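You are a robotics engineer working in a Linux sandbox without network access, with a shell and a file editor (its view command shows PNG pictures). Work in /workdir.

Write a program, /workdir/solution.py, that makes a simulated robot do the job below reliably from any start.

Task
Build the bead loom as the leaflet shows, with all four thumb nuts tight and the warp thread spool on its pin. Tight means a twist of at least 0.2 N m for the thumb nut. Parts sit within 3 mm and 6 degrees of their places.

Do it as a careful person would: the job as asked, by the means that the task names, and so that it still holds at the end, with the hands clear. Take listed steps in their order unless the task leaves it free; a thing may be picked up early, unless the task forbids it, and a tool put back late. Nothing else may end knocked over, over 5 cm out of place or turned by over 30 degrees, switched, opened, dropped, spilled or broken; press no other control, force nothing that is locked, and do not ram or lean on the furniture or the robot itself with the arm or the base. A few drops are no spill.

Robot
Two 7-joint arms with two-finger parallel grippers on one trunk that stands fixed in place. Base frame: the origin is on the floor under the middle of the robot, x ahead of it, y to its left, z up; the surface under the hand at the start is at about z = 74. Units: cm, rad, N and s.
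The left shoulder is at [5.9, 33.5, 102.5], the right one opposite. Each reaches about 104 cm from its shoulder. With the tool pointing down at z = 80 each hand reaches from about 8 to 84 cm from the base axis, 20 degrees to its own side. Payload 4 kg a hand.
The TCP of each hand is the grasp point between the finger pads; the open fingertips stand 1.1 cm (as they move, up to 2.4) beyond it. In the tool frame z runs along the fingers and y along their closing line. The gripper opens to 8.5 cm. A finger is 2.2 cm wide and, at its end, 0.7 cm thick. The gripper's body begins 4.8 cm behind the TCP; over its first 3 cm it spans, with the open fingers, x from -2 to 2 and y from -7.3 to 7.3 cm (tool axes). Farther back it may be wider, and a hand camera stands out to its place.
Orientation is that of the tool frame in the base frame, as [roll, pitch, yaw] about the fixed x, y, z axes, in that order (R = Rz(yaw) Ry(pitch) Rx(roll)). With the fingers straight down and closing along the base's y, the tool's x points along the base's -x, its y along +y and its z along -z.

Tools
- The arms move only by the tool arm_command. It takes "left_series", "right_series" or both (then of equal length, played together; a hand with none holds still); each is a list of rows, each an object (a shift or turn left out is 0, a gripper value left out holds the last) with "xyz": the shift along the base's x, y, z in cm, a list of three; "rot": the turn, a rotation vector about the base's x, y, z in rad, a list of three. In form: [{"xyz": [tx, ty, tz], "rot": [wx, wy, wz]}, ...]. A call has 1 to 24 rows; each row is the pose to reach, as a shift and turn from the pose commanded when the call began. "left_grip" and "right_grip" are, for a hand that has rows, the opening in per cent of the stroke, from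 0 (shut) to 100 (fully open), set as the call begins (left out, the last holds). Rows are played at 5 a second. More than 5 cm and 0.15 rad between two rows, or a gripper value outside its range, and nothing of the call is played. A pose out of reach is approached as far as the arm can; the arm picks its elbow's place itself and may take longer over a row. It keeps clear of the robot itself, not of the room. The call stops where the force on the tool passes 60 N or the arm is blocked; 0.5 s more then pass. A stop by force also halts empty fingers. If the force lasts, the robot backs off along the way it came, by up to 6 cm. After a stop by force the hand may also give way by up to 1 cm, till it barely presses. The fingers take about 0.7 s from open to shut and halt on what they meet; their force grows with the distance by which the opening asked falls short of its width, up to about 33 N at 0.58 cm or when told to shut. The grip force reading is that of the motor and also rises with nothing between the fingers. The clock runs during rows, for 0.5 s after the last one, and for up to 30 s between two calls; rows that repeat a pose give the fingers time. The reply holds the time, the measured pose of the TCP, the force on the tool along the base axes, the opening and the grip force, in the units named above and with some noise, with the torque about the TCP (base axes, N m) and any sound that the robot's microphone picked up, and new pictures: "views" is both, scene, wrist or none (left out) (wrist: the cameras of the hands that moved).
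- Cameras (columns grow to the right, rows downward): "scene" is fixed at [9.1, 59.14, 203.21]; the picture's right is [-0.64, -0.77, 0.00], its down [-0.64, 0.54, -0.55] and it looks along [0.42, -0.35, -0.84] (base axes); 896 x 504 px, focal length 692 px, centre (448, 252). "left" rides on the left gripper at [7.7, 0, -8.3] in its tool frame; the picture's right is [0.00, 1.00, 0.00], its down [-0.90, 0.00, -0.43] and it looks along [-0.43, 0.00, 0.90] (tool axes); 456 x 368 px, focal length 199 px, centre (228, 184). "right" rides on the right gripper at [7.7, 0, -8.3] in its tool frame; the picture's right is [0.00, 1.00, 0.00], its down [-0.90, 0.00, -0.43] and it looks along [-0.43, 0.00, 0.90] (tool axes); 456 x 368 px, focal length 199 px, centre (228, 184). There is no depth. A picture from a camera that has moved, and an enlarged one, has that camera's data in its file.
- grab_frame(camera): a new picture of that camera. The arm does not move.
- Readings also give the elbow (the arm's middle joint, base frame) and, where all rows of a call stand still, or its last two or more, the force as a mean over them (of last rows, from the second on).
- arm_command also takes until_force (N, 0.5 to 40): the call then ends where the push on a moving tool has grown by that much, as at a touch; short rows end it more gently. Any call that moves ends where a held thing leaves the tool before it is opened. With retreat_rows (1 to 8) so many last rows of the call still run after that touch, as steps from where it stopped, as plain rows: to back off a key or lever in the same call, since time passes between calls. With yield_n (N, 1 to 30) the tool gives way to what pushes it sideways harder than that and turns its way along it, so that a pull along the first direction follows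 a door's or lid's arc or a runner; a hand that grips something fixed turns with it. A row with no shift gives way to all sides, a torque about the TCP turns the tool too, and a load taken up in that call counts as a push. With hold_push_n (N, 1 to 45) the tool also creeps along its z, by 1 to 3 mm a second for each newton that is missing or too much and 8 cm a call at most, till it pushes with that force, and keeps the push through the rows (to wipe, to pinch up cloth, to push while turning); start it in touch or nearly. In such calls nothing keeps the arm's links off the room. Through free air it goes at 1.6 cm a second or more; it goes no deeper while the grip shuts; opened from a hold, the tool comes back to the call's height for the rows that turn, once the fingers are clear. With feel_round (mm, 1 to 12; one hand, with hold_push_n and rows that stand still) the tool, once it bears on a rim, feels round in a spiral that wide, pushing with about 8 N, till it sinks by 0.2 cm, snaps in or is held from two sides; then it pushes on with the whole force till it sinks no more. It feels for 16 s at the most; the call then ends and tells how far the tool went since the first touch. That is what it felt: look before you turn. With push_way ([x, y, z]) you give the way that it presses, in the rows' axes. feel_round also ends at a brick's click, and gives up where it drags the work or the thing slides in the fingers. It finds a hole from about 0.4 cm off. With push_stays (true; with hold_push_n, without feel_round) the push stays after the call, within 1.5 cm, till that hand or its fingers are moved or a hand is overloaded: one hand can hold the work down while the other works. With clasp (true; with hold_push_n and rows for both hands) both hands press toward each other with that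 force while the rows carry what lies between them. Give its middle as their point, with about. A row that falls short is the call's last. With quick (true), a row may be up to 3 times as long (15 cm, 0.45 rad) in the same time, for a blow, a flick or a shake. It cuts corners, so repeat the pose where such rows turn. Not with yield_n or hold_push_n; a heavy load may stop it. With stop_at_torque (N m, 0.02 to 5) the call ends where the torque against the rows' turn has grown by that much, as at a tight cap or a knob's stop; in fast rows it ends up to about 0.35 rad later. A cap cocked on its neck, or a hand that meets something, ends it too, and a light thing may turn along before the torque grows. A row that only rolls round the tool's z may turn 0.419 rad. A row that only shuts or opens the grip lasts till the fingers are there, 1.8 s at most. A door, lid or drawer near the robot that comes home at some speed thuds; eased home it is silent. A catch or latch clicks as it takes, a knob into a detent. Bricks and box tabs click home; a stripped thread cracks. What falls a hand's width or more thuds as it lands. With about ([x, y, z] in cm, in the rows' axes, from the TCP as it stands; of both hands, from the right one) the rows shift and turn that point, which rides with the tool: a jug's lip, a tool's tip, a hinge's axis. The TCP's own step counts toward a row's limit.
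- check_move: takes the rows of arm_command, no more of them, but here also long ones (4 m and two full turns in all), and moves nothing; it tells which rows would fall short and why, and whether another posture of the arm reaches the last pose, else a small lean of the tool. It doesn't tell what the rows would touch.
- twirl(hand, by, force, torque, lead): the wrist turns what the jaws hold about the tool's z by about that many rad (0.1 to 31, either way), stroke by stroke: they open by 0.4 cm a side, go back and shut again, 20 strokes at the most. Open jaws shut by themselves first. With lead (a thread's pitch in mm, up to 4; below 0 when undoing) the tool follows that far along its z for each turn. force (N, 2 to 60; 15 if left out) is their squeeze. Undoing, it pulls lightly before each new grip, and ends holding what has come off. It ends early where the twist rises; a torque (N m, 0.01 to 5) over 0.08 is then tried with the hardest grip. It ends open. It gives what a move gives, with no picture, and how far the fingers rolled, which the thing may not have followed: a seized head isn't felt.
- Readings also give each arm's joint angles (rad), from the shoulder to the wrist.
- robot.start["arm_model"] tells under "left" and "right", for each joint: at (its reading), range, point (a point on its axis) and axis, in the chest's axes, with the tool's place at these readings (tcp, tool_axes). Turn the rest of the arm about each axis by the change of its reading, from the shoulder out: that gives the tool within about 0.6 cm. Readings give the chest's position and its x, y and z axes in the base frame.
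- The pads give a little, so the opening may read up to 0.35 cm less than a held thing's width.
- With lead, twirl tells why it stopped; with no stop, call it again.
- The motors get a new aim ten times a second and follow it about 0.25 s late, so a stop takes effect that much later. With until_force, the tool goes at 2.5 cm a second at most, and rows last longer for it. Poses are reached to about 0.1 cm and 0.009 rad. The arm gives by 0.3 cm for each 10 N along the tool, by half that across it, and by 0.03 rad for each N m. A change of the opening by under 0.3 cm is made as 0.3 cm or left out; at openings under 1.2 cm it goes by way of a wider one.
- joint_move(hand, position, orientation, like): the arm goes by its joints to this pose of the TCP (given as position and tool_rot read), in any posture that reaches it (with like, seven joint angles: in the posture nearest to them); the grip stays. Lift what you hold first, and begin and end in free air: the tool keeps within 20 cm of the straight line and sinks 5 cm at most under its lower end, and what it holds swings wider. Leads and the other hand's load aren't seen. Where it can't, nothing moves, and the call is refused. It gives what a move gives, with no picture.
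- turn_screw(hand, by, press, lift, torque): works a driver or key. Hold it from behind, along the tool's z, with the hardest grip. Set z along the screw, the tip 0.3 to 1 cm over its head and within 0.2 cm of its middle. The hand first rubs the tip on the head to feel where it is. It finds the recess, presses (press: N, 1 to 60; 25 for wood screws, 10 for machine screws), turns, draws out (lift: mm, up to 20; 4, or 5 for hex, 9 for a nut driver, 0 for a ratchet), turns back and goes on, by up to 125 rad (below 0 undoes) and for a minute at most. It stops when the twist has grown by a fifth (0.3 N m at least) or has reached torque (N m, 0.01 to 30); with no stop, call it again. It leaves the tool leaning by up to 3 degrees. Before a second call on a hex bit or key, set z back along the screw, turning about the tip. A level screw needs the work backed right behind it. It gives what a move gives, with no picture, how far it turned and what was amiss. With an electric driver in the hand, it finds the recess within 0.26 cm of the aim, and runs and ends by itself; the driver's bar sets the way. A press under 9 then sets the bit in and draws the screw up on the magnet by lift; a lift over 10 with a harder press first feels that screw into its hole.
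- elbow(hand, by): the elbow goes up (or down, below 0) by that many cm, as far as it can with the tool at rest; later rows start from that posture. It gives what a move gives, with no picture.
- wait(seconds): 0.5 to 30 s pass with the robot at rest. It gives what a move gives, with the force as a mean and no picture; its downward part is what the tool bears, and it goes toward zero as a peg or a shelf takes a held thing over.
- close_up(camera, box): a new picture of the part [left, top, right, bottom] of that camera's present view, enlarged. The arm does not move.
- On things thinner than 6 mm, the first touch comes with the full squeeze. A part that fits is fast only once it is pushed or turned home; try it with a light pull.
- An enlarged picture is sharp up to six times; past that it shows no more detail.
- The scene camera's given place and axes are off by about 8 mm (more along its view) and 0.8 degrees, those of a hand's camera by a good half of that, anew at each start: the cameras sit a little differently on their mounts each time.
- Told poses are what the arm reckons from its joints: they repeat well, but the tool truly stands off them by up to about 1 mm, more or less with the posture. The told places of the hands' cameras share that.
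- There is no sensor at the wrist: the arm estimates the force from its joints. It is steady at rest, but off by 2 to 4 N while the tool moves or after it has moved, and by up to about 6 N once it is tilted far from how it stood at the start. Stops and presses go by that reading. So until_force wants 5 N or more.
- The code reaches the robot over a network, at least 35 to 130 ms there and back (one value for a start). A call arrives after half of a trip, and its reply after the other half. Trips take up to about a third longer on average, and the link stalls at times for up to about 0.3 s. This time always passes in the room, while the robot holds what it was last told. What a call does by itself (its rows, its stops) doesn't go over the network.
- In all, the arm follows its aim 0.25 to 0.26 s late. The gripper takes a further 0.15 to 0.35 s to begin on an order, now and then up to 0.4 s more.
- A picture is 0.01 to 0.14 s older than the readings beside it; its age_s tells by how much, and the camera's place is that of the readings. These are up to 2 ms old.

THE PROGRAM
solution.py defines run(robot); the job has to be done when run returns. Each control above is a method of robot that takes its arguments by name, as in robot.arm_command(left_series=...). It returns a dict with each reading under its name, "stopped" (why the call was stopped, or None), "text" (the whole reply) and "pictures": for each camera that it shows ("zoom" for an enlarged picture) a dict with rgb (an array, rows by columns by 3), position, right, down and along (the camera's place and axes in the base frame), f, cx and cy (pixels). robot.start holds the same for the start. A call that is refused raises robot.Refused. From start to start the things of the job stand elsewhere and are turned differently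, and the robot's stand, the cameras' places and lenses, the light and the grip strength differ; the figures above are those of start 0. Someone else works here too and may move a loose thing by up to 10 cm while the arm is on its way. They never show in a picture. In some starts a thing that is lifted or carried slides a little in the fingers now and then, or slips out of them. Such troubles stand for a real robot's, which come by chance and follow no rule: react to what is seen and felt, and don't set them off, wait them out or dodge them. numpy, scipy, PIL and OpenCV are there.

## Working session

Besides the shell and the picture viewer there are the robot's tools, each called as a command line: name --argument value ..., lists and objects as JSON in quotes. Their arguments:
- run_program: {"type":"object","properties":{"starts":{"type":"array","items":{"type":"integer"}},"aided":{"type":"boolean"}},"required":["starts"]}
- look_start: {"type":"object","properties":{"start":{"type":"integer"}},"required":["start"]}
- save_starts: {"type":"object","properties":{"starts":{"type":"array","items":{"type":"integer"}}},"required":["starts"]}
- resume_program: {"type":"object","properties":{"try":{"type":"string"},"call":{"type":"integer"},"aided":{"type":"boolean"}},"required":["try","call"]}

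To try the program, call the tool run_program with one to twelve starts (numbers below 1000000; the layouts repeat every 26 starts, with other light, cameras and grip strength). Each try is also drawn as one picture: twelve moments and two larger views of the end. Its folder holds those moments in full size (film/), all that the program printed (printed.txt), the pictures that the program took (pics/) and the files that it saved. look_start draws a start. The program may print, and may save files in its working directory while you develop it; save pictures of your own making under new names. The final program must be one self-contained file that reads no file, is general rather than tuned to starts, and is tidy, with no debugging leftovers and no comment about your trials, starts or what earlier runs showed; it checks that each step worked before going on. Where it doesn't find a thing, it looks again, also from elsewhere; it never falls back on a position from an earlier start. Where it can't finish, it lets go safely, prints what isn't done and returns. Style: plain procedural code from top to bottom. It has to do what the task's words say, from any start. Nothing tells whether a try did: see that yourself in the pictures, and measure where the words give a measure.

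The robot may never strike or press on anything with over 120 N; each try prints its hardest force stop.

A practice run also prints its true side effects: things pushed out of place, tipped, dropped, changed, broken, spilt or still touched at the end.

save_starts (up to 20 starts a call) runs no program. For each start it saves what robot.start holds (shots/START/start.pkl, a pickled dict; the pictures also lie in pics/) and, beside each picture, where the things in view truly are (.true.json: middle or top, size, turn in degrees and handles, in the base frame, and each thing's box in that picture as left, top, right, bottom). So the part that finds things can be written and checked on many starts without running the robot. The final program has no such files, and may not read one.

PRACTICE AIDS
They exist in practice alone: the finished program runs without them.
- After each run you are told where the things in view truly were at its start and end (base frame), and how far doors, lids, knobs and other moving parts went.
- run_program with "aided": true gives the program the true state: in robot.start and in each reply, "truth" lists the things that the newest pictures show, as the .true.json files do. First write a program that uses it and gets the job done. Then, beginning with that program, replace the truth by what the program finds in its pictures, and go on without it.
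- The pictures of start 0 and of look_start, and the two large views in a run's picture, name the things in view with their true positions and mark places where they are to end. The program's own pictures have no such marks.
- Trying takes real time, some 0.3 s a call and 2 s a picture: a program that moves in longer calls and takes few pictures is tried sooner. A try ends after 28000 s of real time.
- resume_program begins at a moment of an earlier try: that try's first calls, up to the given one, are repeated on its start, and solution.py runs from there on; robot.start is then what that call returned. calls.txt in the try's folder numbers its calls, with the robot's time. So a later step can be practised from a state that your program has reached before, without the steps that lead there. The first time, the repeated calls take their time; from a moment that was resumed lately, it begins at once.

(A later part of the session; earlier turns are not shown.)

```bash
cd /workdir && wc -l src/*.py && cat src/a_shapes.py && cat dev/build.py dev/hook.py
```

```text
  207 src/a_shapes.py
  222 src/b_vision.py
  222 src/c_find.py
  226 src/d_move.py
  219 src/e_plan.py
  561 src/f_job.py
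 1657 total
"""Builds the bead loom: sides, rollers, bridges, top rails, thumb nuts, spool.

Lengths are in cm and angles in rad. A pose is a 4 x 4 matrix in the robot's base frame.
The parts are found by fitting their outlines to the pictures of the hand cameras.
"""
from functools import lru_cache
from itertools import product

import cv2
import numpy as np
from scipy.linalg import block_diag
from scipy.spatial.transform import Rotation

# ---------------------------------------------------------------- poses

UP = np.array([0.0, 0.0, 1.0])


def make_pose(position=(0, 0, 0), turn=(0, 0, 0)):
    """A pose from a position and a rotation vector."""
    pose = np.eye(4)
    pose[:3, :3] = Rotation.from_rotvec(np.array(turn, float)).as_matrix()
    pose[:3, 3] = position
    return pose


def inverse(pose):
    return np.linalg.inv(pose)


def apply(pose, points):
    return np.asarray(points, float) @ pose[:3, :3].T + pose[:3, 3]


def turn_of(pose):
    return Rotation.from_matrix(pose[:3, :3]).as_rotvec()


def yaw_of(pose):
    return np.arctan2(pose[1, 0], pose[0, 0])


def shifted(pose, shift):
    return make_pose(shift) @ pose


def norm(vector):
    return np.linalg.norm(vector, axis=-1)


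def wrap(angle, period=2 * np.pi):
    return (angle + period / 2) % period - period / 2


# ---------------------------------------------------------------- shapes

GREY, TEAL, YELLOW, BROWN, RED, HAND = range(6)


def prism(first, second, colour):
    """The convex solid between two rings of corners: its faces, and points on its edges.

    An edge point holds its place, the edge's direction, the normals of the two faces that meet there, and the colour.
    """
    first, second = np.array(first, float), np.array(second, float)
    corners, count = np.vstack([first, second]), len(first)
    centre = corners.mean(0)
    cap = np.cross(first[1] - first[0], first[2] - first[1])
    normals = np.vstack([np.cross(np.roll(first, -1, 0) - first, second - first), cap, cap])
    anchors = np.vstack([first, first[0], second[0]])
    normals *= (np.sign(((anchors - centre) * normals).sum(1)) / norm(normals))[:, None]
    starts = np.vstack([first, first, second])
    spans = np.vstack([second, np.roll(first, -1, 0), np.roll(second, -1, 0)]) - starts
    faces = np.c_[np.tile(normals[:count], (3, 1)),
                  np.vstack([np.roll(normals[:count], 1, 0), normals[count:].repeat(count, 0)])]
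    steps = np.maximum(np.round(norm(spans) / 0.3), 1).astype(int)
    edge = np.arange(3 * count).repeat(steps)
    share = (np.arange(len(edge)) - (np.cumsum(steps) - steps)[edge] + 0.5) / steps[edge]
    edges = np.c_[starts[edge] + share[:, None] * spans[edge], (spans / norm(spans)[:, None])[edge], faces[edge],
                  np.full(len(edge), colour)]
    return {"normals": normals, "offsets": (normals * anchors).sum(1), "corners": corners, "colour": colour,
            "centre": centre, "radius": norm(corners - centre).max(), "edges": edges}


def block(xs, ys, zs, colour):
    ring = [(xs[0], ys[0]), (xs[1], ys[0]), (xs[1], ys[1]), (xs[0], ys[1])]
    return prism([(x, y, zs[0]) for x, y in ring], [(x, y, zs[1]) for x, y in ring], colour)


def post(x, y, zs, radii, colour, count=24):
    """An upright cone or cylinder."""
    angles = np.arange(count) * 2 * np.pi / count
    return prism(*[[(x + r * np.cos(a), y + r * np.sin(a), z) for a in angles] for z, r in zip(zs, radii)], colour)


def shaft(xs, radii, colour, count=24):
    """A cone or cylinder along the x axis."""
    angles = (np.arange(count) + 0.5) * 2 * np.pi / count
    return prism(*[[(x, r * np.cos(a), r * np.sin(a)) for a in angles] for x, r in zip(xs, radii)], colour)


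def rim(x, y, z, radius, colour, facing=1):
    """Points round the mouth of an upright hole, in the form of a solid's edge points."""
    angles = np.arange(20) * np.pi / 10
    return [np.r_[x + radius * np.cos(a), y + radius * np.sin(a), z, -np.sin(a), np.cos(a), 0,
                  0, 0, facing, -np.cos(a), -np.sin(a), 0, colour] for a in angles]


def make_shape(solids, rims=()):
    edges = np.vstack([solid["edges"] for solid in solids])
    rims = np.array(rims, float).reshape(-1, edges.shape[1])
    corners = np.vstack([solid["corners"] for solid in solids])
    centre = (corners.min(0) + corners.max(0)) / 2
    return {"solids": solids, "edges": np.vstack([edges, rims]), "corners": corners, "centre": centre,
            "radius": norm(corners - centre).max(), "is_rim": np.arange(len(edges) + len(rims)) >= len(edges)}


# The loom's frame: the origin is on the table amid the studs, x runs along the base, away from the pin.
STUD = 4.5
BASE_TOP = 1.8
STUD_TOP = 7.8
PIN_X = -18.0
PIN_TOP = 6.0
BRIDGE_X = 9.2
ROLLER_X = 12.5
STUDS = [(x, y) for y in (-STUD, STUD) for x in (-STUD, STUD)]

# A part's frame: x runs along it, the origin is amid its underside (on the axis of a roller).
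SHAPES = {
    "base": make_shape(
        [block((-21.1, 15.4), (-6.6, 6.6), (0.35, 1.75), BROWN),
         post(PIN_X, 0, (1.75, 5.5), (0.6, 0.6), YELLOW), post(PIN_X, 0, (5.5, PIN_TOP), (0.6, 0.42), YELLOW)]
        + [post(x, y, (1.75, STUD_TOP), (0.3, 0.3), GREY, 12) for x, y in STUDS]),
    "stud": make_shape([post(0, 0, (0, STUD_TOP), (0.3, 0.3), GREY, 12)]),
    "side": make_shape(
        [block((-14.5, 14.5), (-0.8, 0.8), (0, 2.75), YELLOW), block((-8.4, 8.4), (-0.8, 0.8), (2.75, 4), YELLOW)]
        + [block((s * a, s * b), (-0.8, 0.8), (2.75, z), YELLOW)
           for s in (-1, 1) for a, b, z in ((10.0, 12.0, 4), (12.0, 13.0, 3.12), (13.0, 14.5, 4))],
        [point for x in (-STUD, STUD) for point in rim(x, 0, 4, 0.35, YELLOW) + rim(x, 0, 0, 0.35, YELLOW, -1)]),
    "rail": make_shape(
        [block((-14.5, 14.5), (-0.8, 0.8), (0, 1.2), TEAL)],
        [point for x in (-STUD, STUD) for point in rim(x, 0, 1.2, 0.35, TEAL) + rim(x, 0, 0, 0.35, TEAL, -1)]),
    "roller": make_shape(
        [shaft((-3.5, 3.5), (1.2, 1.2), YELLOW), shaft((-5.6, 5.6), (0.4, 0.4), GREY, 8)]
        + [shaft((s * 5.6, s * 6.9), (1.28, 1.28), TEAL) for s in (-1, 1)]),
    "bridge": make_shape(
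        [block((-5.3, 5.3), (-0.7, 0.7), (0.05, 1.1), BROWN), block((-3.5, 3.5), (-0.7, 0.7), (1.1, 2.8), BROWN),
         block((-3.2, 3.2), (-0.3, 0.3), (2.8, 3.4), GREY)]),
    "nut": make_shape(
        [post(0, 0, (0, 0.55), (0.85, 0.85), YELLOW), post(0, 0, (0.55, 1.5), (1.27, 1.27), YELLOW),
         post(0, 0, (1.5, 1.6), (1.27, 1.2), YELLOW)]),
    "spool": make_shape(
        [post(0, 0, (0, 0.75), (1.85, 1.55), YELLOW), post(0, 0, (0.75, 4.1), (1.56, 1.6), RED),
         post(0, 0, (4.1, 4.6), (1.6, 1.05), RED), post(0, 0, (4.6, 5.0), (1.04, 1.04), YELLOW)]),
    # Its origin is amid the lower edge of the sheet, and x points to its back.
    "leaflet": make_shape([prism(*[[(0, y, 0), (15.3, y, 26.6), (19.7, y, 0)] for y in (-21, 21)], GREY)]),
}


def make_thing(kind, pose, lie=0):
    """lie is the angle by which the thing has fallen over, about its own x axis."""
    return {"kind": kind, "shape": SHAPES[kind], "pose": pose, "lie": lie}


def joined(things):
    """These things as one, in the frame of the first."""
    frame = inverse(things[0]["pose"])
    return dict(things[0], shape=make_shape([prism(*np.split(apply(frame @ thing["pose"], solid["corners"]), 2), solid["colour"])
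                                             for thing in things for solid in thing["shape"]["solids"]]))


def centre_of(thing):
    return apply(thing["pose"], thing["shape"]["centre"])


def without(things, *left_out):
    return [thing for thing in things if not any(thing is other for other in left_out)]


def tip_reach(width):
    """How far the fingertips stand beyond the TCP at this opening."""
    return 2.39 - 5.7 + np.sqrt(5.7 ** 2 - (width / 2 - 0.65) ** 2)


@lru_cache(maxsize=None)
def hand_shape(width):
    """The fingers, the gripper's body, its camera and the wrist, in the tool frame."""
    half, tip = width / 2, tip_reach(width)

    def section(x, inner, outer, z, side):
        return [(-x, side * inner, z), (x, side * inner, z), (x, side * outer, z), (-x, side * outer, z)]

    solids = [block((-2, 2), (-4, 4), (-7.8, -5.2), HAND), post(0, 0, (-30, -7.8), (4.6, 3.9), HAND, 12),
              block((-5.8, -3), (-1.8, 1.8), (-12.5, -7), HAND), block((6, 10.5), (-1.8, 1.8), (-12, -7.2), HAND)]
    for s in (-1, 1):
        solids += [prism(section(0.7, half, half + 0.75, tip, s), section(1.1, half, half + 0.8, tip - 0.5, s), HAND),
                   prism(section(1.1, half, half + 0.8, tip - 0.5, s), section(1.1, half, half + 1.5, tip - 1.8, s), HAND),
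                   prism(section(1.1, half, half + 1.5, tip - 1.8, s), section(1.2, half, half + 1.6, tip - 3.8, s), HAND),
                   prism(section(1.95, half + 0.3, half + 3.1, tip - 3.8, s),
                         section(1.95, 0.7, 6.1 + 0.14 * width, -7.5, s), HAND)]
    return make_shape(solids)


def hand_at(tool, width):
    return {"kind": "hand", "shape": hand_shape(round(float(width), 1)), "pose": tool}


import glob,sys,re
src=''.join(open(f).read() for f in sorted(glob.glob('/workdir/src/[a-z]_*.py')))
if 'final' in sys.argv:
    src=''.join(l for l in src.splitlines(True) if not l.rstrip().endswith('#D'))
else:
    src+=open('/workdir/dev/hook.py').read()
    for f in sys.argv[1:]: src+=open(f).read()
open('/workdir/solution.py','w').write(src); compile(src,'s','exec'); print(len(src.splitlines()),'lines')


import pickle as _pk, builtins as _bi, time as _tm, traceback as _tb
np.set_printoptions(precision=3, suppress=True, linewidth=200)
_LOG = []; _S = {'t': 0, 'n': 0}
_F = open('log.txt', 'w')
def print(*a):
    _bi.print('[%d %.0f]' % (_S['n'], _S['t']), *a, flush=True, file=_F)
    if str(a[0]).startswith('The loom'): _bi.print(*a)
class _Spy:
    def __init__(s, r): s.r = r; s.start = r.start; s.Refused = r.Refused
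    def __getattr__(s, k):
        f = getattr(s.r, k)
        def g(*a, **kw):
            _S['n'] += 1
            r = f(*a, **kw); _S['t'] = r.get('time', _S['t']); _S['last'] = r
            snd = [l for l in r.get('text', '').split('\n') if 'sound' in l.lower() or 'heard' in l.lower()]
            if snd: print('   SOUND', snd)
            return r
        return g
def NUTS():
    return [(t['centre'], t['yaw']) for t in _S['last'].get('truth') or [] if t['name'] == 'thumb nut' and t['centre'][2] > 80 and any(norm(np.array(t['centre'][:2]) - a['tool'][:2, 3]) < 2 for a in arms.values())]
_look = look
def look(hand):
    v = _look(hand); a = arms[hand]; r = _S['last']
    _LOG.append(dict(n=_S['n'], hand=hand, pic=r['pictures'][hand], width=a['width'], truth=r.get('truth'), mount=world['mount'][hand],
                     held=(a['held']['kind'], a['in_hand']) if a['held'] else None,
                     things=[(t['kind'], t['pose'], t['lie']) for t in all_things()], nfit=len(world['fitted'])))
    return v
_cc = colour_cast
def colour_cast(pictures):
    _S.setdefault('survey', []).append(pictures)
    return _cc(pictures)
_run = run
def run(robot):
    t0 = _tm.process_time()
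    try: _run(_Spy(robot))
    except Exception: _bi.print(_tb.format_exc())
    print('cpu %.0f' % (_tm.process_time() - t0))
    _pk.dump((_LOG, world.get('gains')), open('looks.pkl', 'wb')); _pk.dump(_S.get('survey'), open('survey.pkl', 'wb'))
```

```bash
cd /workdir && cat src/b_vision.py
```

```text
# ---------------------------------------------------------------- pictures

HANDS = ("left", "right")
CAMERA_TILT = 0.4452
NOMINAL_MOUNT = make_pose((7.68, 0, -8.285), (0, -CAMERA_TILT, 0)) @ make_pose(turn=(0, 0, np.pi / 2))

ON_TABLE = (2, 2, 0, 0, 0, 0.3)  # how far a thing may be off along and about the x, y and z axes

world = {}  # all that is known of the table, the things on it and the hands


def colour_cast(pictures):
    """Gains that make the grey table grey, from whole pictures of one camera."""
    pixels = np.vstack([cv2.blur(p["rgb"], (3, 3))[:200:2, ::2].reshape(-1, 3) for p in pictures]).astype(float)
    pixels = pixels[(pixels.min(1) > 60) & (pixels.max(1) < 248)]
    tints = np.log(pixels / pixels[:, 1:2])
    tint = np.zeros(3)
    for reach in (0.3, 0.15, 0.08, 0.05):
        near = norm(tints - tint) < reach
        if near.any():
            tint = np.median(tints[near], 0)
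    return np.exp(-tint)


def colour_classes(rgb, gains):
    """The colour class of each pixel, by its hue and saturation."""
    smooth = cv2.GaussianBlur(rgb.astype(np.float32), (0, 0), 0.7)
    clipped = np.clip((smooth.min(2, keepdims=True) - 225) / 25, 0, 1)
    red, green, blue = np.moveaxis(smooth * (gains + (1 - gains) * clipped), 2, 0)
    hue = np.degrees(np.arctan2(green - blue, red - green))
    strength = np.hypot(green - blue, red - green) / (smooth.max(2) + 25)
    light = smooth.mean(2)
    dark = light / np.percentile(light, 85)
    glint = (dark > 1.04) & (light > 1.12 * cv2.medianBlur(light.astype(np.uint8), 81))  # brass under a lamp
    classes = np.where(glint, YELLOW, np.where(dark < 0.4, HAND, GREY)).astype(np.uint8)
    classes[(np.abs(hue) > 140) & (strength > 0.14)] = TEAL
    classes[(hue > 35.5) & (hue < 115) & (strength > 0.13)] = YELLOW
    classes[(hue > 0) & (hue <= 35.5) & (strength > np.where(dark < 0.55, 0.06, 0.09))] = BROWN
    classes[(hue > -50) & (hue <= 4) & (strength > 0.3)] = RED
    return classes


def make_view(hand, picture, width):
    """A picture of a hand's camera, with the place of the tool at that moment."""
    camera = np.eye(4)
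    axes = np.stack([picture["right"], picture["down"], picture["along"]], 1)
    camera[:3, :3] = Rotation.from_matrix(axes).as_matrix()
    camera[:3, 3] = picture["position"]
    rgb = np.asarray(picture["rgb"])
    return {"hand": hand, "tool": camera @ inverse(NOMINAL_MOUNT), "f": picture["f"],
            "centre": np.array([picture["cx"], picture["cy"]]), "rgb": rgb.astype(np.float32),
            "classes": colour_classes(rgb, world["gains"][hand]), "width": width, "carried": []}


def camera_of(view):
    return view["tool"] @ world["mount"][view["hand"]]


def to_pixels(view, local):
    """Pixels of points that are given in the camera's frame."""
    return view["centre"] + view["f"] * local[..., :2] / np.maximum(local[..., 2:], 0.5)


def rays_through(view, pixels):
    return np.c_[(pixels - view["centre"]) / view["f"], np.ones(len(pixels))] @ camera_of(view)[:3, :3].T


def sample(image, pixels, mode=cv2.INTER_LINEAR):
    pixels = (pixels - 0.5).astype(np.float32)
    return cv2.remap(image, pixels[..., 0], pixels[..., 1], mode, borderMode=cv2.BORDER_REPLICATE)


def in_picture(view, pixels, margin):
    height, width = view["classes"].shape
    return ((pixels > margin) & (pixels < np.array([width, height]) - margin)).all(-1)


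def first_hits(origin, rays, things):
    """For each ray, where it first meets one of the things (in ray lengths), and the colour there."""
    depth, colour = np.full(len(rays), np.inf), np.full(len(rays), -1)
    lengths = norm(rays)
    for thing in things:
        start, ways = apply(inverse(thing["pose"]), origin), rays @ thing["pose"][:3, :3]

        def passing(ball):
            to_centre = ball["centre"] - start
            return np.nonzero(to_centre @ to_centre - (ways @ to_centre / lengths) ** 2 < ball["radius"] ** 2)[0]

        for solid in thing["shape"]["solids"] if len(passing(thing["shape"])) else ():
            near = passing(solid)
            if len(near) == 0:
                continue
            slope = ways[near] @ solid["normals"].T
            slope[np.abs(slope) < 1e-9] = 1e-9
            cross = (solid["offsets"] - solid["normals"] @ start) / slope
            enter, leave = np.where(slope < 0, cross, -np.inf).max(1), np.where(slope > 0, cross, np.inf).min(1)
            hit = (enter < leave) & (enter > 0) & (enter < depth[near])
            depth[near[hit]], colour[near[hit]] = enter[hit], solid["colour"]
    return depth, colour


def foreground(view):
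    """The hand, and what it carried, as they show in its own camera's view."""
    hand = hand_at(view["tool"], view["width"])
    solids = hand["shape"]["solids"]
    return [dict(hand, shape=dict(hand["shape"], solids=solids[:1] + solids[4:]))] + view["carried"]


# ---------------------------------------------------------------- fitting outlines

def outline(view, thing, others):
    """The points of a thing's outline that should show in the view, with their outward normals in pixels."""
    camera = camera_of(view)
    to_camera = inverse(camera) @ thing["pose"]
    edges, is_rim = thing["shape"]["edges"], thing["shape"]["is_rim"]
    to_eye = inverse(to_camera)[:3, 3] - edges[:, :3]
    facing = (edges[:, 6:9] * to_eye).sum(1) / norm(to_eye), (edges[:, 9:12] * to_eye).sum(1)
    local = apply(to_camera, edges[:, :3])
    keep = np.where(is_rim, facing[0] > 0.3, (facing[0] > 0) != (facing[1] > 0))
    keep &= (edges[:, 12] != GREY) & (local[:, 2] > 2) & in_picture(view, to_pixels(view, local), 4)
    edges, is_rim, local = edges[keep], is_rim[keep], local[keep]
    pixels, own = to_pixels(view, local), edges[:, 12]
    along = to_pixels(view, apply(to_camera, edges[:, :3] + 0.01 * edges[:, 3:6])) - pixels
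    normal = along[:, ::-1] * (1, -1) / (norm(along)[:, None] + 1e-12)
    outward = edges[:, 9:12] + edges[:, 6:9] * ~is_rim[:, None]
    outward = to_pixels(view, apply(to_camera, edges[:, :3] + 0.01 * outward)) - pixels
    normal *= np.sign((normal * outward).sum(1))[:, None]
    scene = [thing] + foreground(view) + without(others, thing)
    depth, outer = first_hits(camera[:3, 3], rays_through(view, pixels + 3 * normal), scene)
    inner = first_hits(camera[:3, 3], rays_through(view, pixels - 2 * normal), scene)[1]
    keep = (norm(along) * local[:, 2] / view["f"] > 0.003) & (inner == own)
    keep &= np.where(is_rim, outer == own, (outer != own) & (depth > local[:, 2] - 0.3))
    return {"points": edges[keep, :3], "pixels": pixels[keep], "normal": normal[keep], "colour": own[keep],
            "is_rim": is_rim[keep], "scale": view["f"] / local[keep, 2]}


def match_edges(view, line, reach):
    """Seeks the edge across each outline point, up to reach (cm) away. Gives its offset in pixels, or nan."""
    if len(line["points"]) == 0:
        return np.zeros(0)
    span = np.maximum(reach * line["scale"], 2.5)
    step = np.maximum(span / 20, 0.5)
    offsets = np.arange(-28, 29) * step[:, None]
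    pixels = line["pixels"][:, None] + offsets[..., None] * line["normal"][:, None]
    rgb = sample(view["rgb"], pixels)
    own = (sample(view["classes"], pixels, cv2.INTER_NEAREST) == line["colour"][:, None]).astype(float)
    light = rgb.max(2)
    middle = np.arange(8, 49)
    inside = np.max([own[:, middle - k] for k in (2, 4, 6)], 0) * 0.5 + (own[:, middle - 4] + own[:, middle - 7]) / 4
    outside = 1 - (own[:, middle + 4] + own[:, middle + 5] + own[:, middle + 7]) / 3
    darker = light[:, middle + 3] < 0.75 * light[:, middle - 3]
    outside = np.where(line["is_rim"][:, None], np.maximum(outside, darker), outside)
    change = norm(rgb[:, 2:] - rgb[:, :-2]) / np.sqrt(light[:, 1:-1] + 30)
    change = np.pad(change, ((0, 0), (1, 1)))
    peak = (change[:, middle] >= change[:, middle - 1]) & (change[:, middle] > change[:, middle + 1])
    valid = peak & (inside > 0.7) & (outside > 0.6) & (change[:, middle] > 0.4) & in_picture(view, pixels[:, middle], 2)
    valid &= np.abs(offsets[:, middle]) <= span[:, None]
    score = valid * change[:, middle] * inside * outside / (1 + (offsets[:, middle] / span[:, None]) ** 2)
    rows, best = np.arange(len(score)), middle[score.argmax(1)]
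    before, top, after = (change[rows, best + k] for k in (-1, 0, 1))
    found = offsets[rows, best] + step * np.clip(0.5 * (before - after) / (before - 2 * top + after - 1e-9), -0.5, 0.5)
    return np.where(valid.any(1), found, np.nan)


def edge_terms(view, thing, line, target):
    """Distances (pixels) from outline points to their edges, and their slopes by the thing's and the camera's pose."""
    to_camera = inverse(camera_of(view)) @ thing["pose"]
    local = apply(to_camera, line["points"])
    pixels, normal = to_pixels(view, local), line["normal"]
    slope = np.c_[normal * view["f"], -(normal * (pixels - view["centre"])).sum(1)] / local[:, 2:]
    own = slope @ to_camera[:3, :3]
    return (((target - pixels) * normal).sum(1), np.c_[own, np.cross(line["points"], own)],
            -np.c_[slope, np.cross(local, slope)])


def fit(views, things, freedom, others=(), reaches=(1.2, 0.6, 0.3, 0.15), mount_freedom=None):
    """Moves the things so that their outlines meet the edges in the views.

    freedom tells how far each may be off along and about its own axes, or the base frame's if it is ON_TABLE.
    With mount_freedom, the camera's place on the hand is fitted along with them.
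    Each thing gets "support", the share of its outline that each view shows, and "spread", how sure its pose is.
    """
    scene = list(things) + without(others, *things)
    hand = views[0]["hand"]
    priors = [inverse(thing["pose"]) for thing in things] + [inverse(world["mount"][hand])]
    limits = np.r_[np.tile(freedom, len(things)), mount_freedom if mount_freedom is not None else np.zeros(6)]
    axes = block_diag(*[thing["pose"][:3, :3] if freedom is ON_TABLE else np.eye(3) for thing in things for _ in (0, 1)],
                      np.eye(6))
    stiffness = axes.T @ np.diag(1 / np.maximum(limits, 1e-4) ** 2) @ axes
    for reach in reaches:
        matches = []
        for number, view in enumerate(views):
            for index, thing in enumerate(things):
                line = outline(view, thing, scene)
                found = match_edges(view, line, reach)
                matches.append((number, index, line, line["pixels"] + found[:, None] * line["normal"]))
        for softness in (1, 0.5, 0.33, 0.25):
            drifts = [prior @ pose for prior, pose in zip(priors, [t["pose"] for t in things] + [world["mount"][hand]])]
            matrix = stiffness.copy()
            vector = -stiffness @ np.concatenate([np.r_[drift[:3, 3], turn_of(drift)] for drift in drifts])
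            tally = np.zeros((len(things), 2, len(views)))
            for number, index, line, target in matches:
                miss, by_thing, by_camera = edge_terms(views[number], things[index], line, target)
                found = np.isfinite(miss)
                miss = np.nan_to_num(miss)
                noise = np.hypot(1.0, 0.07 * line["scale"])
                weight = found / noise ** 2 / (1 + (miss / np.maximum(softness * reach * line["scale"], 0.7)) ** 2) ** 2
                slopes = np.c_[by_thing, by_camera]
                slots = np.r_[6 * index:6 * index + 6, len(limits) - 6:len(limits)]
                matrix[np.ix_(slots, slots)] += slopes.T @ (slopes * weight[:, None])
                vector[slots] += slopes.T @ (weight * miss)
                tally[index, :, number] = (found & (np.abs(miss) < 1 + 0.1 * line["scale"])).sum(), len(miss)
            steps = np.linalg.solve(matrix, vector).reshape(-1, 6)
            for thing, step in zip(things, steps):
                thing["pose"] = thing["pose"] @ make_pose(step[:3], step[3:])
            if mount_freedom is not None:
                world["mount"][hand] = world["mount"][hand] @ make_pose(steps[-1, :3], steps[-1, 3:])
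    spreads = np.sqrt(np.diag(np.linalg.inv(matrix))).reshape(-1, 6)
    for thing, (met, expected), spread in zip(things, tally, spreads):
        thing.update(support=met / (expected + 3), spread=spread)
```

```bash
cd /workdir && cat src/c_find.py src/d_move.py
```

```text
# ---------------------------------------------------------------- finding things

CELL = 0.25
GRID = np.stack(np.meshgrid(np.arange(15, 115, CELL), np.arange(-75, 80, CELL), indexing="ij"), -1)
SLICE = 0.9  # things are sought by their cross-section this high over the table
COUNTS = {"side": 2, "rail": 2, "roller": 2, "bridge": 2, "spool": 1, "nut": 4}
LEAST_SCORE = {"base": 0.4, "side": 0.68, "rail": 0.68, "roller": 0.6, "bridge": 0.5, "spool": 0.35, "nut": 0.55}


# The angles at which a part can come to rest on the table: upright, aslant, lying, upside down.
LIES = {"side": (0, np.pi / 2), "rail": (0, np.pi / 2), "roller": (0,), "bridge": (0, np.pi / 2),
        "spool": (0, 1.63, np.pi), "nut": (0, 0.92, np.pi / 2, np.pi)}
ROUND = ("nut", "spool", "stud")


def resting(kind, lie=0):
    """The pose of a part that rests on the table at this angle, with its middle over the origin."""
    pose = make_pose(turn=(lie, 0, 0))
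    foot = 0 if kind == "base" else apply(pose, SHAPES[kind]["corners"])[:, 2].min()
    return shifted(pose, np.r_[-apply(pose, SHAPES[kind]["centre"])[:2], world["table"] - foot])


def turn_period(kind, lie):
    """After what turn on the table the part looks the same again."""
    if lie in (0, np.pi):
        return 2 * np.pi / 24 if kind in ROUND else np.pi
    return 2 * np.pi


def covered(view, things):
    """The pixels of the view that these things take up."""
    mask = np.zeros(view["classes"].shape, np.uint8)
    for thing in things:
        to_camera = inverse(camera_of(view)) @ thing["pose"]
        for solid in thing["shape"]["solids"]:
            local = apply(to_camera, solid["corners"])
            if local[:, 2].max() > 1:
                cv2.fillConvexPoly(mask, cv2.convexHull(to_pixels(view, local).astype(np.int32)), 1)
    return cv2.dilate(mask, np.ones((5, 5)))


def colour_shares(views, known, height=SLICE):
    """For each colour, a map of the table: the share of the views that show it there. Known things are left out."""
    points = np.dstack([GRID, np.full(GRID.shape[:2], world["table"] + height)])
    sums = np.zeros((HAND, *GRID.shape[:2]), np.float32)
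    for view in views:
        local = apply(inverse(camera_of(view)), points)
        pixels = to_pixels(view, local)
        classes = np.where(covered(view, known + foreground(view)), HAND, view["classes"]).astype(np.uint8)
        classes = sample(classes, pixels, cv2.INTER_NEAREST)
        weight = (in_picture(view, pixels, 1) & (local[..., 2] > 2)) * (40 / norm(local)) ** 3
        for colour in range(HAND):
            sums[colour] += weight * (classes == colour)
    return sums / (sums.sum(0) + 0.03)


def likely_poses(shares, kind, lie, count):
    """The poses at which the part's cross-section best suits the colour maps."""
    shape, rest = SHAPES[kind], resting(kind, lie)
    half = int((shape["radius"] + 2) / CELL)
    flat = np.stack(np.meshgrid(*[np.arange(-half, half + 1) * CELL] * 2, indexing="ij"), -1)
    points = np.dstack([flat, np.full(flat.shape[:2], world["table"] + SLICE)])
    yaws = np.arange(0, turn_period(kind, lie) - 0.01, np.pi / (int(3 * shape["radius"]) + 6))
    scores = []
    for yaw in yaws:
        local = apply(inverse(make_pose(turn=yaw * UP) @ rest), points)
        section = np.full(flat.shape[:2], GREY)
        for solid in shape["solids"]:
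            section[(local @ solid["normals"].T <= solid["offsets"]).all(-1)] = solid["colour"]
        gaps = cv2.distanceTransform((section == GREY).astype(np.uint8), cv2.DIST_L2, 3) * CELL
        ring = (gaps > 0.6) & (gaps < 1.7)
        colours = [colour for colour in np.unique(section) if colour != GREY]
        scores.append(np.mean([cv2.filter2D(shares[c], -1, (section == c) / (section == c).sum() - ring / ring.sum())
                               for c in colours], 0))
    best, turns = np.max(scores, 0), np.argmax(scores, 0)
    peaks = np.argwhere((best == cv2.dilate(best, np.ones((7, 7)))) & (best > 0.12) & world["top"])
    peaks = sorted(map(tuple, peaks), key=lambda peak: -best[peak])[:count]
    return [make_pose((*GRID[peak], 0), yaws[turns[peak]] * UP) @ rest for peak in peaks]


def colour_match(views, thing, others):
    """The share of the thing's visible parts that show their proper colour, or None if it is out of sight."""
    solids = [solid for solid in thing["shape"]["solids"] if solid["colour"] != GREY]
    points = apply(thing["pose"], np.vstack([0.7 * solid["edges"][::3, :3] + 0.3 * solid["centre"] for solid in solids]))
    tally = np.zeros((HAND + 1, 2))
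    for view in views:
        camera = camera_of(view)
        local = apply(inverse(camera), points)
        pixels, rays = to_pixels(view, local), points - camera[:3, 3]
        depth, colour = first_hits(camera[:3, 3], rays, [thing])
        screen = first_hits(camera[:3, 3], rays, without(others, thing) + foreground(view))[0]
        seen = in_picture(view, pixels, 2) & (local[:, 2] > 2) & (depth < screen) & (colour > GREY)
        agrees = sample(view["classes"], pixels[None], cv2.INTER_NEAREST)[0] == colour
        np.add.at(tally, colour[seen], np.c_[agrees, np.ones(len(seen))][seen])
    tally = tally[tally[:, 1] > 8]
    return (tally[:, 0] / tally[:, 1]).mean() if len(tally) else None


def best_views(views, thing, count=4):
    """The views that show the thing from nearest by and most of it."""
    def worth(view):
        local = apply(inverse(camera_of(view)) @ thing["pose"], thing["shape"]["edges"][::20, :3])
        return np.mean((in_picture(view, to_pixels(view, local), 4) & (local[:, 2] > 2)) / norm(local))

    return sorted(views, key=worth, reverse=True)[:count]


def confirm(views, thing, others, freedom=ON_TABLE, reaches=(1.2, 0.6, 0.3, 0.15)):
    """Fits one thing to the views. Gives how well the better half of them bears it out, from 0 to 1."""
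    views = best_views(views, thing)
    fit(views, [thing], freedom, others, reaches)
    scores = [support * (colour_match([view], thing, others) or 0) ** 0.5 for view, support in zip(views, thing["support"])]
    thing["score"] = np.mean(sorted(scores)[len(scores) // 2:])
    return thing["score"]


def find_loom(views, loom, known):
    """The base with all that is on it, wherever it stands and the right way round; or None."""
    poses = likely_poses(colour_shares(views, known, 1.5), "base", 0, 2)
    poses += [pose @ make_pose(SHAPES["base"]["centre"] * (2, 0, 0), np.pi * UP) for pose in poses]
    guesses = [dict(loom, pose=pose) for pose in poses]
    guesses = [guess for guess in guesses if confirm(views, guess, known, reaches=(2.0, 1.2, 0.6, 0.3)) > 0.25]
    return max(guesses, key=lambda guess: guess["score"] * colour_match(views, guess, known), default=None)


def is_plausible(part, known):
    return part["score"] > LEAST_SCORE[part["kind"]] and all(gap(part, thing) > -0.3 for thing in known)


def find_part(views, kind, known, lies):
    """A part of this kind that rests on the table at one of these angles and isn't known yet, or None."""
    shares = colour_shares(views, known)
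    guesses = [make_thing(kind, pose, lie) for lie in lies for pose in likely_poses(shares, kind, lie, 4)]
    guesses = [guess for guess in guesses if confirm(views, guess, known) and is_plausible(guess, known)]
    return max(guesses, key=lambda guess: guess["score"], default=None)


def best_lie(views, part, known):
    """The part as it most likely rests at about its place, or None."""
    kind = part["kind"]
    guesses = [make_thing(kind, make_pose(centre_of(part) * (1, 1, 0), (yaw_of(part["pose"]) + turn) * UP) @ resting(kind, lie), lie)
               for lie in LIES[kind] for turn in np.arange(0, turn_period(kind, lie) - 0.01, np.pi / (6 if kind in ROUND else 1))]
    for guess in guesses:
        confirm(views, guess, known)
    print('   lies', kind, {round(lie, 2): round(float(max(g['score'] for g in guesses if g['lie'] == lie)), 2) for lie in LIES[kind]})  #D
    return max([guess for guess in guesses if is_plausible(guess, known)], key=lambda guess: guess["score"], default=None)


def find_leaflet(views, known):
    """The leaflet, by the two dark pictures at the foot of its white sheet, or None."""
    def patch(across, up):
        return np.array([(0.5 * h, w, 0.866 * h) for w in across for h in up])

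    ink = np.vstack([patch(np.linspace(-18.6, -1.5, 10), (2.2, 5, 7.9)), patch((8, 10, 12, 14), (4.5, 6.5))])
    paper = np.vstack([patch(np.linspace(-19, 19, 14), [0.9]), patch(np.linspace(-19, -11, 4), [9.3]),
                       patch((-20, 0, 1.5, 19), (3, 5, 7))])
    best, score = np.array([85.0, 5.0, 0.0]), 0
    for spans, counts in (((30, 35, 0.45), (61, 71, 9)), ((1.5, 1.5, 0.1), (11, 11, 11))):
        tries = best + np.stack(np.meshgrid(*[np.linspace(-s, s, n) for s, n in zip(spans, counts)]), -1).reshape(-1, 3)
        marks = np.vstack([ink, paper])
        flat = (tries[:, 0] + 1j * tries[:, 1])[:, None] + np.exp(1j * tries[:, 2:]) * (marks[:, 0] + 1j * marks[:, 1])
        points = np.dstack([flat.real, flat.imag, np.broadcast_to(world["table"] + marks[:, 2], flat.shape)])
        inked, seen = np.zeros((2, *flat.shape), np.float32)
        for view in views:
            local = apply(inverse(camera_of(view)), points)
            pixels = to_pixels(view, local)
            shade = view["rgb"].mean(2) < 0.6 * np.percentile(view["rgb"].mean(2), 85)
            shade = np.where(covered(view, known + foreground(view)), -1, shade)
            shade = shade[pixels[..., 1].astype(int).clip(0, len(shade) - 1),
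                          pixels[..., 0].astype(int).clip(0, shade.shape[1] - 1)]
            shows = in_picture(view, pixels, 1) & (local[..., 2] > 2) & (shade >= 0)
            inked += shows * shade
            seen += shows
        scores = (inked / (seen + 0.5))[:, :len(ink)].mean(1) - ((inked + 0.5) / (seen + 0.5))[:, len(ink):].mean(1)
        best, score = tries[scores.argmax()], scores.max()
    print('leaflet', round(float(score), 2))  #D
    return make_thing("leaflet", make_pose((*best[:2], world["table"]), best[2] * UP)) if score > 0.2 else None


def table_top(views, base):
    """The cells of the map that belong to the table: the grey rectangle round the base."""
    def stretch(marks, cell):
        marks = cv2.morphologyEx(marks.astype(np.uint8), cv2.MORPH_CLOSE, np.ones((int(7 / CELL) | 1, 1))).ravel()
        runs = np.cumsum(np.diff(marks, prepend=0) != 0)
        return runs == runs[cell]

    grey = colour_shares(views, [], 0)[GREY] > 0.6
    grey[norm(GRID - centre_of(base)[:2]) < 16] = True
    row, column = cell_of(centre_of(base))
    deep = stretch(grey[:, np.abs(GRID[0, :, 1] - centre_of(base)[1]) < 40].mean(1) > 0.3, row)
    return np.outer(deep, stretch(grey[deep][:int(25 / CELL)].mean(0) > 0.15, column))


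def cell_of(points):
    cells = np.round((np.asarray(points)[..., :2] - GRID[0, 0]) / CELL).astype(int).clip(0, np.array(GRID.shape[:2]) - 1)
    return cells[..., 0], cells[..., 1]


def gap(first, second, limit=3.0):
    """The distance between two things (below 0 where they overlap), or limit if it is more."""
    if norm(centre_of(first) - centre_of(second)) > first["shape"]["radius"] + second["shape"]["radius"] + limit:
        return limit
    least = limit
    for one, other in ((first, second), (second, first)):
        points = np.vstack([one["shape"]["edges"][:, :3], [solid["centre"] for solid in one["shape"]["solids"]]])
        points = apply(inverse(other["pose"]) @ one["pose"], points)
        points = points[norm(points - other["shape"]["centre"]) < other["shape"]["radius"] + limit]
        for solid in other["shape"]["solids"] if len(points) else ():
            near = points[norm(points - solid["centre"]) < solid["radius"] + least]
            if len(near):
                least = min(least, (near @ solid["normals"].T - solid["offsets"]).max(1).min())
    return least


def calibrate(views, things, reaches):
    """Fits the things and each camera's place on its hand together."""
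    for hand in HANDS:
        own = [view for view in views if view["hand"] == hand]
        if own:
            fit(own, things, ON_TABLE, reaches=reaches, mount_freedom=(0.6, 0.6, 0.6, 0.012, 0.012, 0.012))


# ---------------------------------------------------------------- moving the arms

SIGN = {"left": 1, "right": -1}
SHOULDERS = {hand: np.array([6, 33 * SIGN[hand], 102.5]) for hand in HANDS}
UPPER_ARM = 42
FOREARM = 31.4
WRIST = 31  # from the wrist to the TCP
REACH = 72.4  # from the shoulder to the wrist
STROKE = 8.52
CARRY = 10.4  # over the table, clear of all that stands on it but the leaflet

arms = {hand: {} for hand in HANDS}  # for each: the measured and the commanded pose, the opening, what it holds


class Trouble(Exception):
    """A step didn't work out."""


def note(reply):
    for hand, arm in arms.items():
        if hand + "_position" in reply:
            arm["tool"] = make_pose(reply[hand + "_position"], Rotation.from_euler("xyz", reply[hand + "_tool_rot"]).as_rotvec())
            arm["width"], arm["force"] = reply[hand + "_width"], np.array(reply[hand + "_ft_force"])
            arm["joints"] = reply[hand + "_joint angles"]  #D
            arm["roll"] = -SIGN[hand] * reply[hand + "_joint angles"][6]
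    return reply


def tool_pose(position, heading, lean=(0, 0, 0)):
    """The tool pointing down with its camera toward heading, then leant by a level rotation vector."""
    return make_pose(position, lean) @ make_pose(turn=heading * UP) @ make_pose(turn=(np.pi, 0, 0))


def tilted(position, heading, tilt):
    """The tool with its fingers swung toward the camera's side by tilt."""
    return tool_pose(position, heading, tilt * np.array([np.sin(heading), -np.cos(heading), 0]))


def heading_and_lean(tool, near):
    axis = np.array([tool[1, 2], -tool[0, 2], 0])
    lean = axis * np.arctan2(norm(axis), -tool[2, 2]) / (norm(axis) + 1e-12)
    return near + wrap(yaw_of(make_pose(turn=-lean) @ tool) - near), lean


def wrist_of(hand, tool):
    return tool[:3, 3] - WRIST * tool[:3, 2] - SHOULDERS[hand]


def bearing(hand, tool):
    wrist = wrist_of(hand, tool)
    return np.arctan2(wrist[1], wrist[0])


def wrist_bend(hand, tool):
    """How far the tool is bent down from the line of the forearm, with the elbow up."""
    wrist = wrist_of(hand, tool)
    dip = np.arccos(min((norm(wrist) ** 2 + FOREARM ** 2 - UPPER_ARM ** 2) / (2 * norm(wrist) * FOREARM), 1))
    return np.arctan2(-tool[2, 2], tool[:2, 2] @ wrist[:2] / norm(wrist[:2])) - dip + np.arcsin(wrist[2] / norm(wrist))


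def strain(hand, tool, reach=REACH):
    """How awkward this pose is for the arm: 0 if easy, inf if out of its reach."""
    wrist = wrist_of(hand, tool)
    if norm(wrist) > reach or norm(wrist[:2]) < 20 or SIGN[hand] * wrist[1] < -58:
        return np.inf
    roll, bend = abs(heading_and_lean(tool, bearing(hand, tool))[0] - bearing(hand, tool)), wrist_bend(hand, tool)
    if roll > 2.7 or bend > 1.9:
        return np.inf
    return (0.4 * max(norm(wrist) - 68, 0) + 0.15 * max(40 - norm(wrist[:2]), 0) + 2 * max(roll - 1.9, 0) + 0.1 * roll
            + 0.05 * max(-SIGN[hand] * wrist[1] - 35, 0) + 5 * max(0.2 - bend, 0))


def between(hand, start, goal, pace=4.0):
    """The poses of a straight move. The wrist rolls the way that keeps it off its stops."""
    roll = arms[hand]["roll"] if start is arms[hand]["aim"] else 0
    first, first_lean = heading_and_lean(start, bearing(hand, start) + roll)
    hardly_turns = norm(turn_of(goal @ inverse(start))) < 0.1 and norm(goal[:2, 3] - start[:2, 3]) < 3
    last, last_lean = heading_and_lean(goal, first if hardly_turns else bearing(hand, goal))
    shift = goal[:3, 3] - start[:3, 3]
    count = int(max(norm(shift) / pace, (abs(last - first) + norm(last_lean - first_lean)) / 0.14)) + 1
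    return [tool_pose(start[:3, 3] + t * shift, first + t * (last - first), first_lean + t * (last_lean - first_lean))
            for t in np.arange(1, count + 1) / count]


def lose_aim(hand):
    """After a move that the robot has steered itself, the measured pose stands in for the commanded one."""
    arms[hand].update(aim=arms[hand]["tool"], doubt=1.0)


def play(hand, poses, **options):
    """Plays the poses as one call. Keeps track of the commanded pose, and of what the hand holds."""
    arm = arms[hand]
    start = arm["aim"]
    rows = [{"xyz": (pose[:3, 3] - start[:3, 3]).tolist(), "rot": turn_of(pose @ inverse(start)).tolist()} for pose in poses]
    reply = note(world["robot"].arm_command(**{hand + "_series": rows}, **options))
    arm["aim"] = poses[-1]
    way, got = poses[-1][:3, 3] - start[:3, 3], arm["tool"][:3, 3] - start[:3, 3]
    if reply["stopped"] and "until_force" in options:
        arm["aim"] = shifted(start, way * (got @ way) / (way @ way + 1e-9))
    elif reply["stopped"] or "hold_push_n" in options:
        lose_aim(hand)
    if arm["held"] and "left the tool" in (reply["stopped"] or ""):
        note(world["robot"].wait(seconds=1.0))
    if arm["held"] and arm["width"] < arm["grasp"]["width"] - 0.6:
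        kind, arm["held"] = arm["held"]["kind"], None
        world["lost_near"] = arm["tool"][:3, 3] - got * min(1, 14 / (norm(got) + 1e-9))  # the stop comes late
        raise Trouble(f"the {kind} has slipped out of the fingers")
    return reply


def follow(hand, poses, **options):
    """Plays any number of poses. False if the tool was stopped on the way."""
    for first in range(0, len(poses), 24):
        reply = play(hand, poses[first:first + 24], **options)
        if reply["stopped"]:
            if 'changed by as much' not in reply['stopped']: print('   stopped', hand, poses[-1][:3, 3], reply['stopped'])  #D
            return False
    return True


def press(hand, goal, force, pace=0.3):
    """Moves the tool straight toward the goal till it touches something. True if it did."""
    return not follow(hand, between(hand, arms[hand]["aim"], goal, pace), until_force=force)


def go(hand, goal, pace=4.0):
    """Moves the tool straight to the goal through free air. False if it was stopped or fell short."""
    arm = arms[hand]
    for _ in range(2):
        if not follow(hand, between(hand, arm["aim"], goal, pace)):
            return False
        miss = inverse(goal) @ arm["tool"]
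        if norm(miss[:3, 3]) < 0.45 and norm(turn_of(miss)) < 0.04:
            # The mean of many readings tells best where the commanded pose is.
            arm["aim"] = goal @ make_pose(arm["doubt"] * miss[:3, 3], arm["doubt"] * turn_of(miss))
            arm["doubt"] = max(arm["doubt"] / (1 + arm["doubt"]), 0.2)
            return True
        print('   short', hand, goal[:3, 3], miss[:3, 3], turn_of(miss), arm['joints'])  #D
        lose_aim(hand)
    return False


def must_go(hand, goal, pace=4.0):
    if not go(hand, goal, pace):
        raise Trouble(f"the {hand} arm didn't get to where it was sent")


def set_opening(hand, width):
    play(hand, [arms[hand]["aim"]], **{hand + "_grip": float(np.clip(100 * width / STROKE, 0, 100))})


def look(hand):
    """A view from the hand's camera, once the arm has come to rest."""
    reply = play(hand, [arms[hand]["aim"]], views="wrist")
    view = make_view(hand, reply["pictures"][hand], arms[hand]["width"])
    return dict(view, carried=moving_things(hand, view["tool"])[1:])


def all_things():
    """What stands on the table, as far as known."""
    return [world["base"]] + world["fitted"] + world["loose"] + world["fixtures"]


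def moving_things(hand, tool):
    """The hand, and what it holds, with the tool at this pose."""
    arm = arms[hand]
    return [hand_at(tool, arm["width"])] + ([make_thing(arm["held"]["kind"], tool @ arm["in_hand"])] if arm["held"] else [])


def lowest(things):
    """How high over the table the lowest corner of these things is."""
    return min(apply(thing["pose"], thing["shape"]["corners"])[:, 2].min() for thing in things) - world["table"]


def clearance(things, obstacles, limit=3.0):
    return min([gap(thing, obstacle, limit) for thing in things for obstacle in obstacles], default=limit)


def rise(hand):
    """Lifts the hand straight up to where it can travel."""
    aim = arms[hand]["aim"]
    short = CARRY - lowest(moving_things(hand, aim))
    if short > 0.3:
        go(hand, shifted(aim, short * UP), 2.0)


def travel(hand, goal):
    """Takes the hand to the goal above the parts, round the leaflet if need be."""
    rise(hand)
    start = arms[hand]["aim"]
    ends = [moving_things(hand, end) for end in (start, goal)]
    room = min([2.5] + [clearance(end, world["fixtures"]) - 0.3 for end in ends])
    height = min([CARRY] + [lowest(end) for end in ends]) - 1.5
    reach = max(REACH, norm(wrist_of(hand, start))) + 0.8
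    routes = [[start, goal]] + [[start, shifted(start, shift), shifted(goal, shift), goal]
                                for up in (0, 5, 12, 20) for back in (0, 4, 8, 14, 22) for shift in [(-back, 0, up)]]
    for route in routes:
        poses = [pose for first, last in zip(route, route[1:]) for pose in between(hand, first, last, 3.0)]
        if all(norm(wrist_of(hand, pose)) < reach and lowest(moving_things(hand, pose)) > height
               and clearance(moving_things(hand, pose), world["fixtures"]) >= room for pose in poses):
            if len(route) > 2: print('   detour', route[1][:3, 3] - start[:3, 3])  #D
            for pose in route[1:]:
                must_go(hand, pose)
            return
    raise Trouble("there is no free way for the hand")


def take_posture(hand, tool):
    """Takes the hand to this upright pose by the joints, with the elbow up and the wrist amid its range."""
    note(world["robot"].joint_move(hand=hand, position=tool[:3, 3].tolist(), orientation=[np.pi, 0, 0],
                                   like=[-0.2, 0.4, -0.2, 1.4, 0.1, 1.35, 0]))
    arms[hand].update(aim=tool, doubt=0.5)


def park(hand):
    if not arms[hand]["parked"]:
        travel(hand, tilted((50, 44 * SIGN[hand], world["table"] + 28), 0, 0.1))
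        arms[hand]["parked"] = True


def take_turn(hand):
    """Gets the other hand out of this one's way."""
    park("left" if hand == "right" else "right")
    arms[hand]["parked"] = False
```

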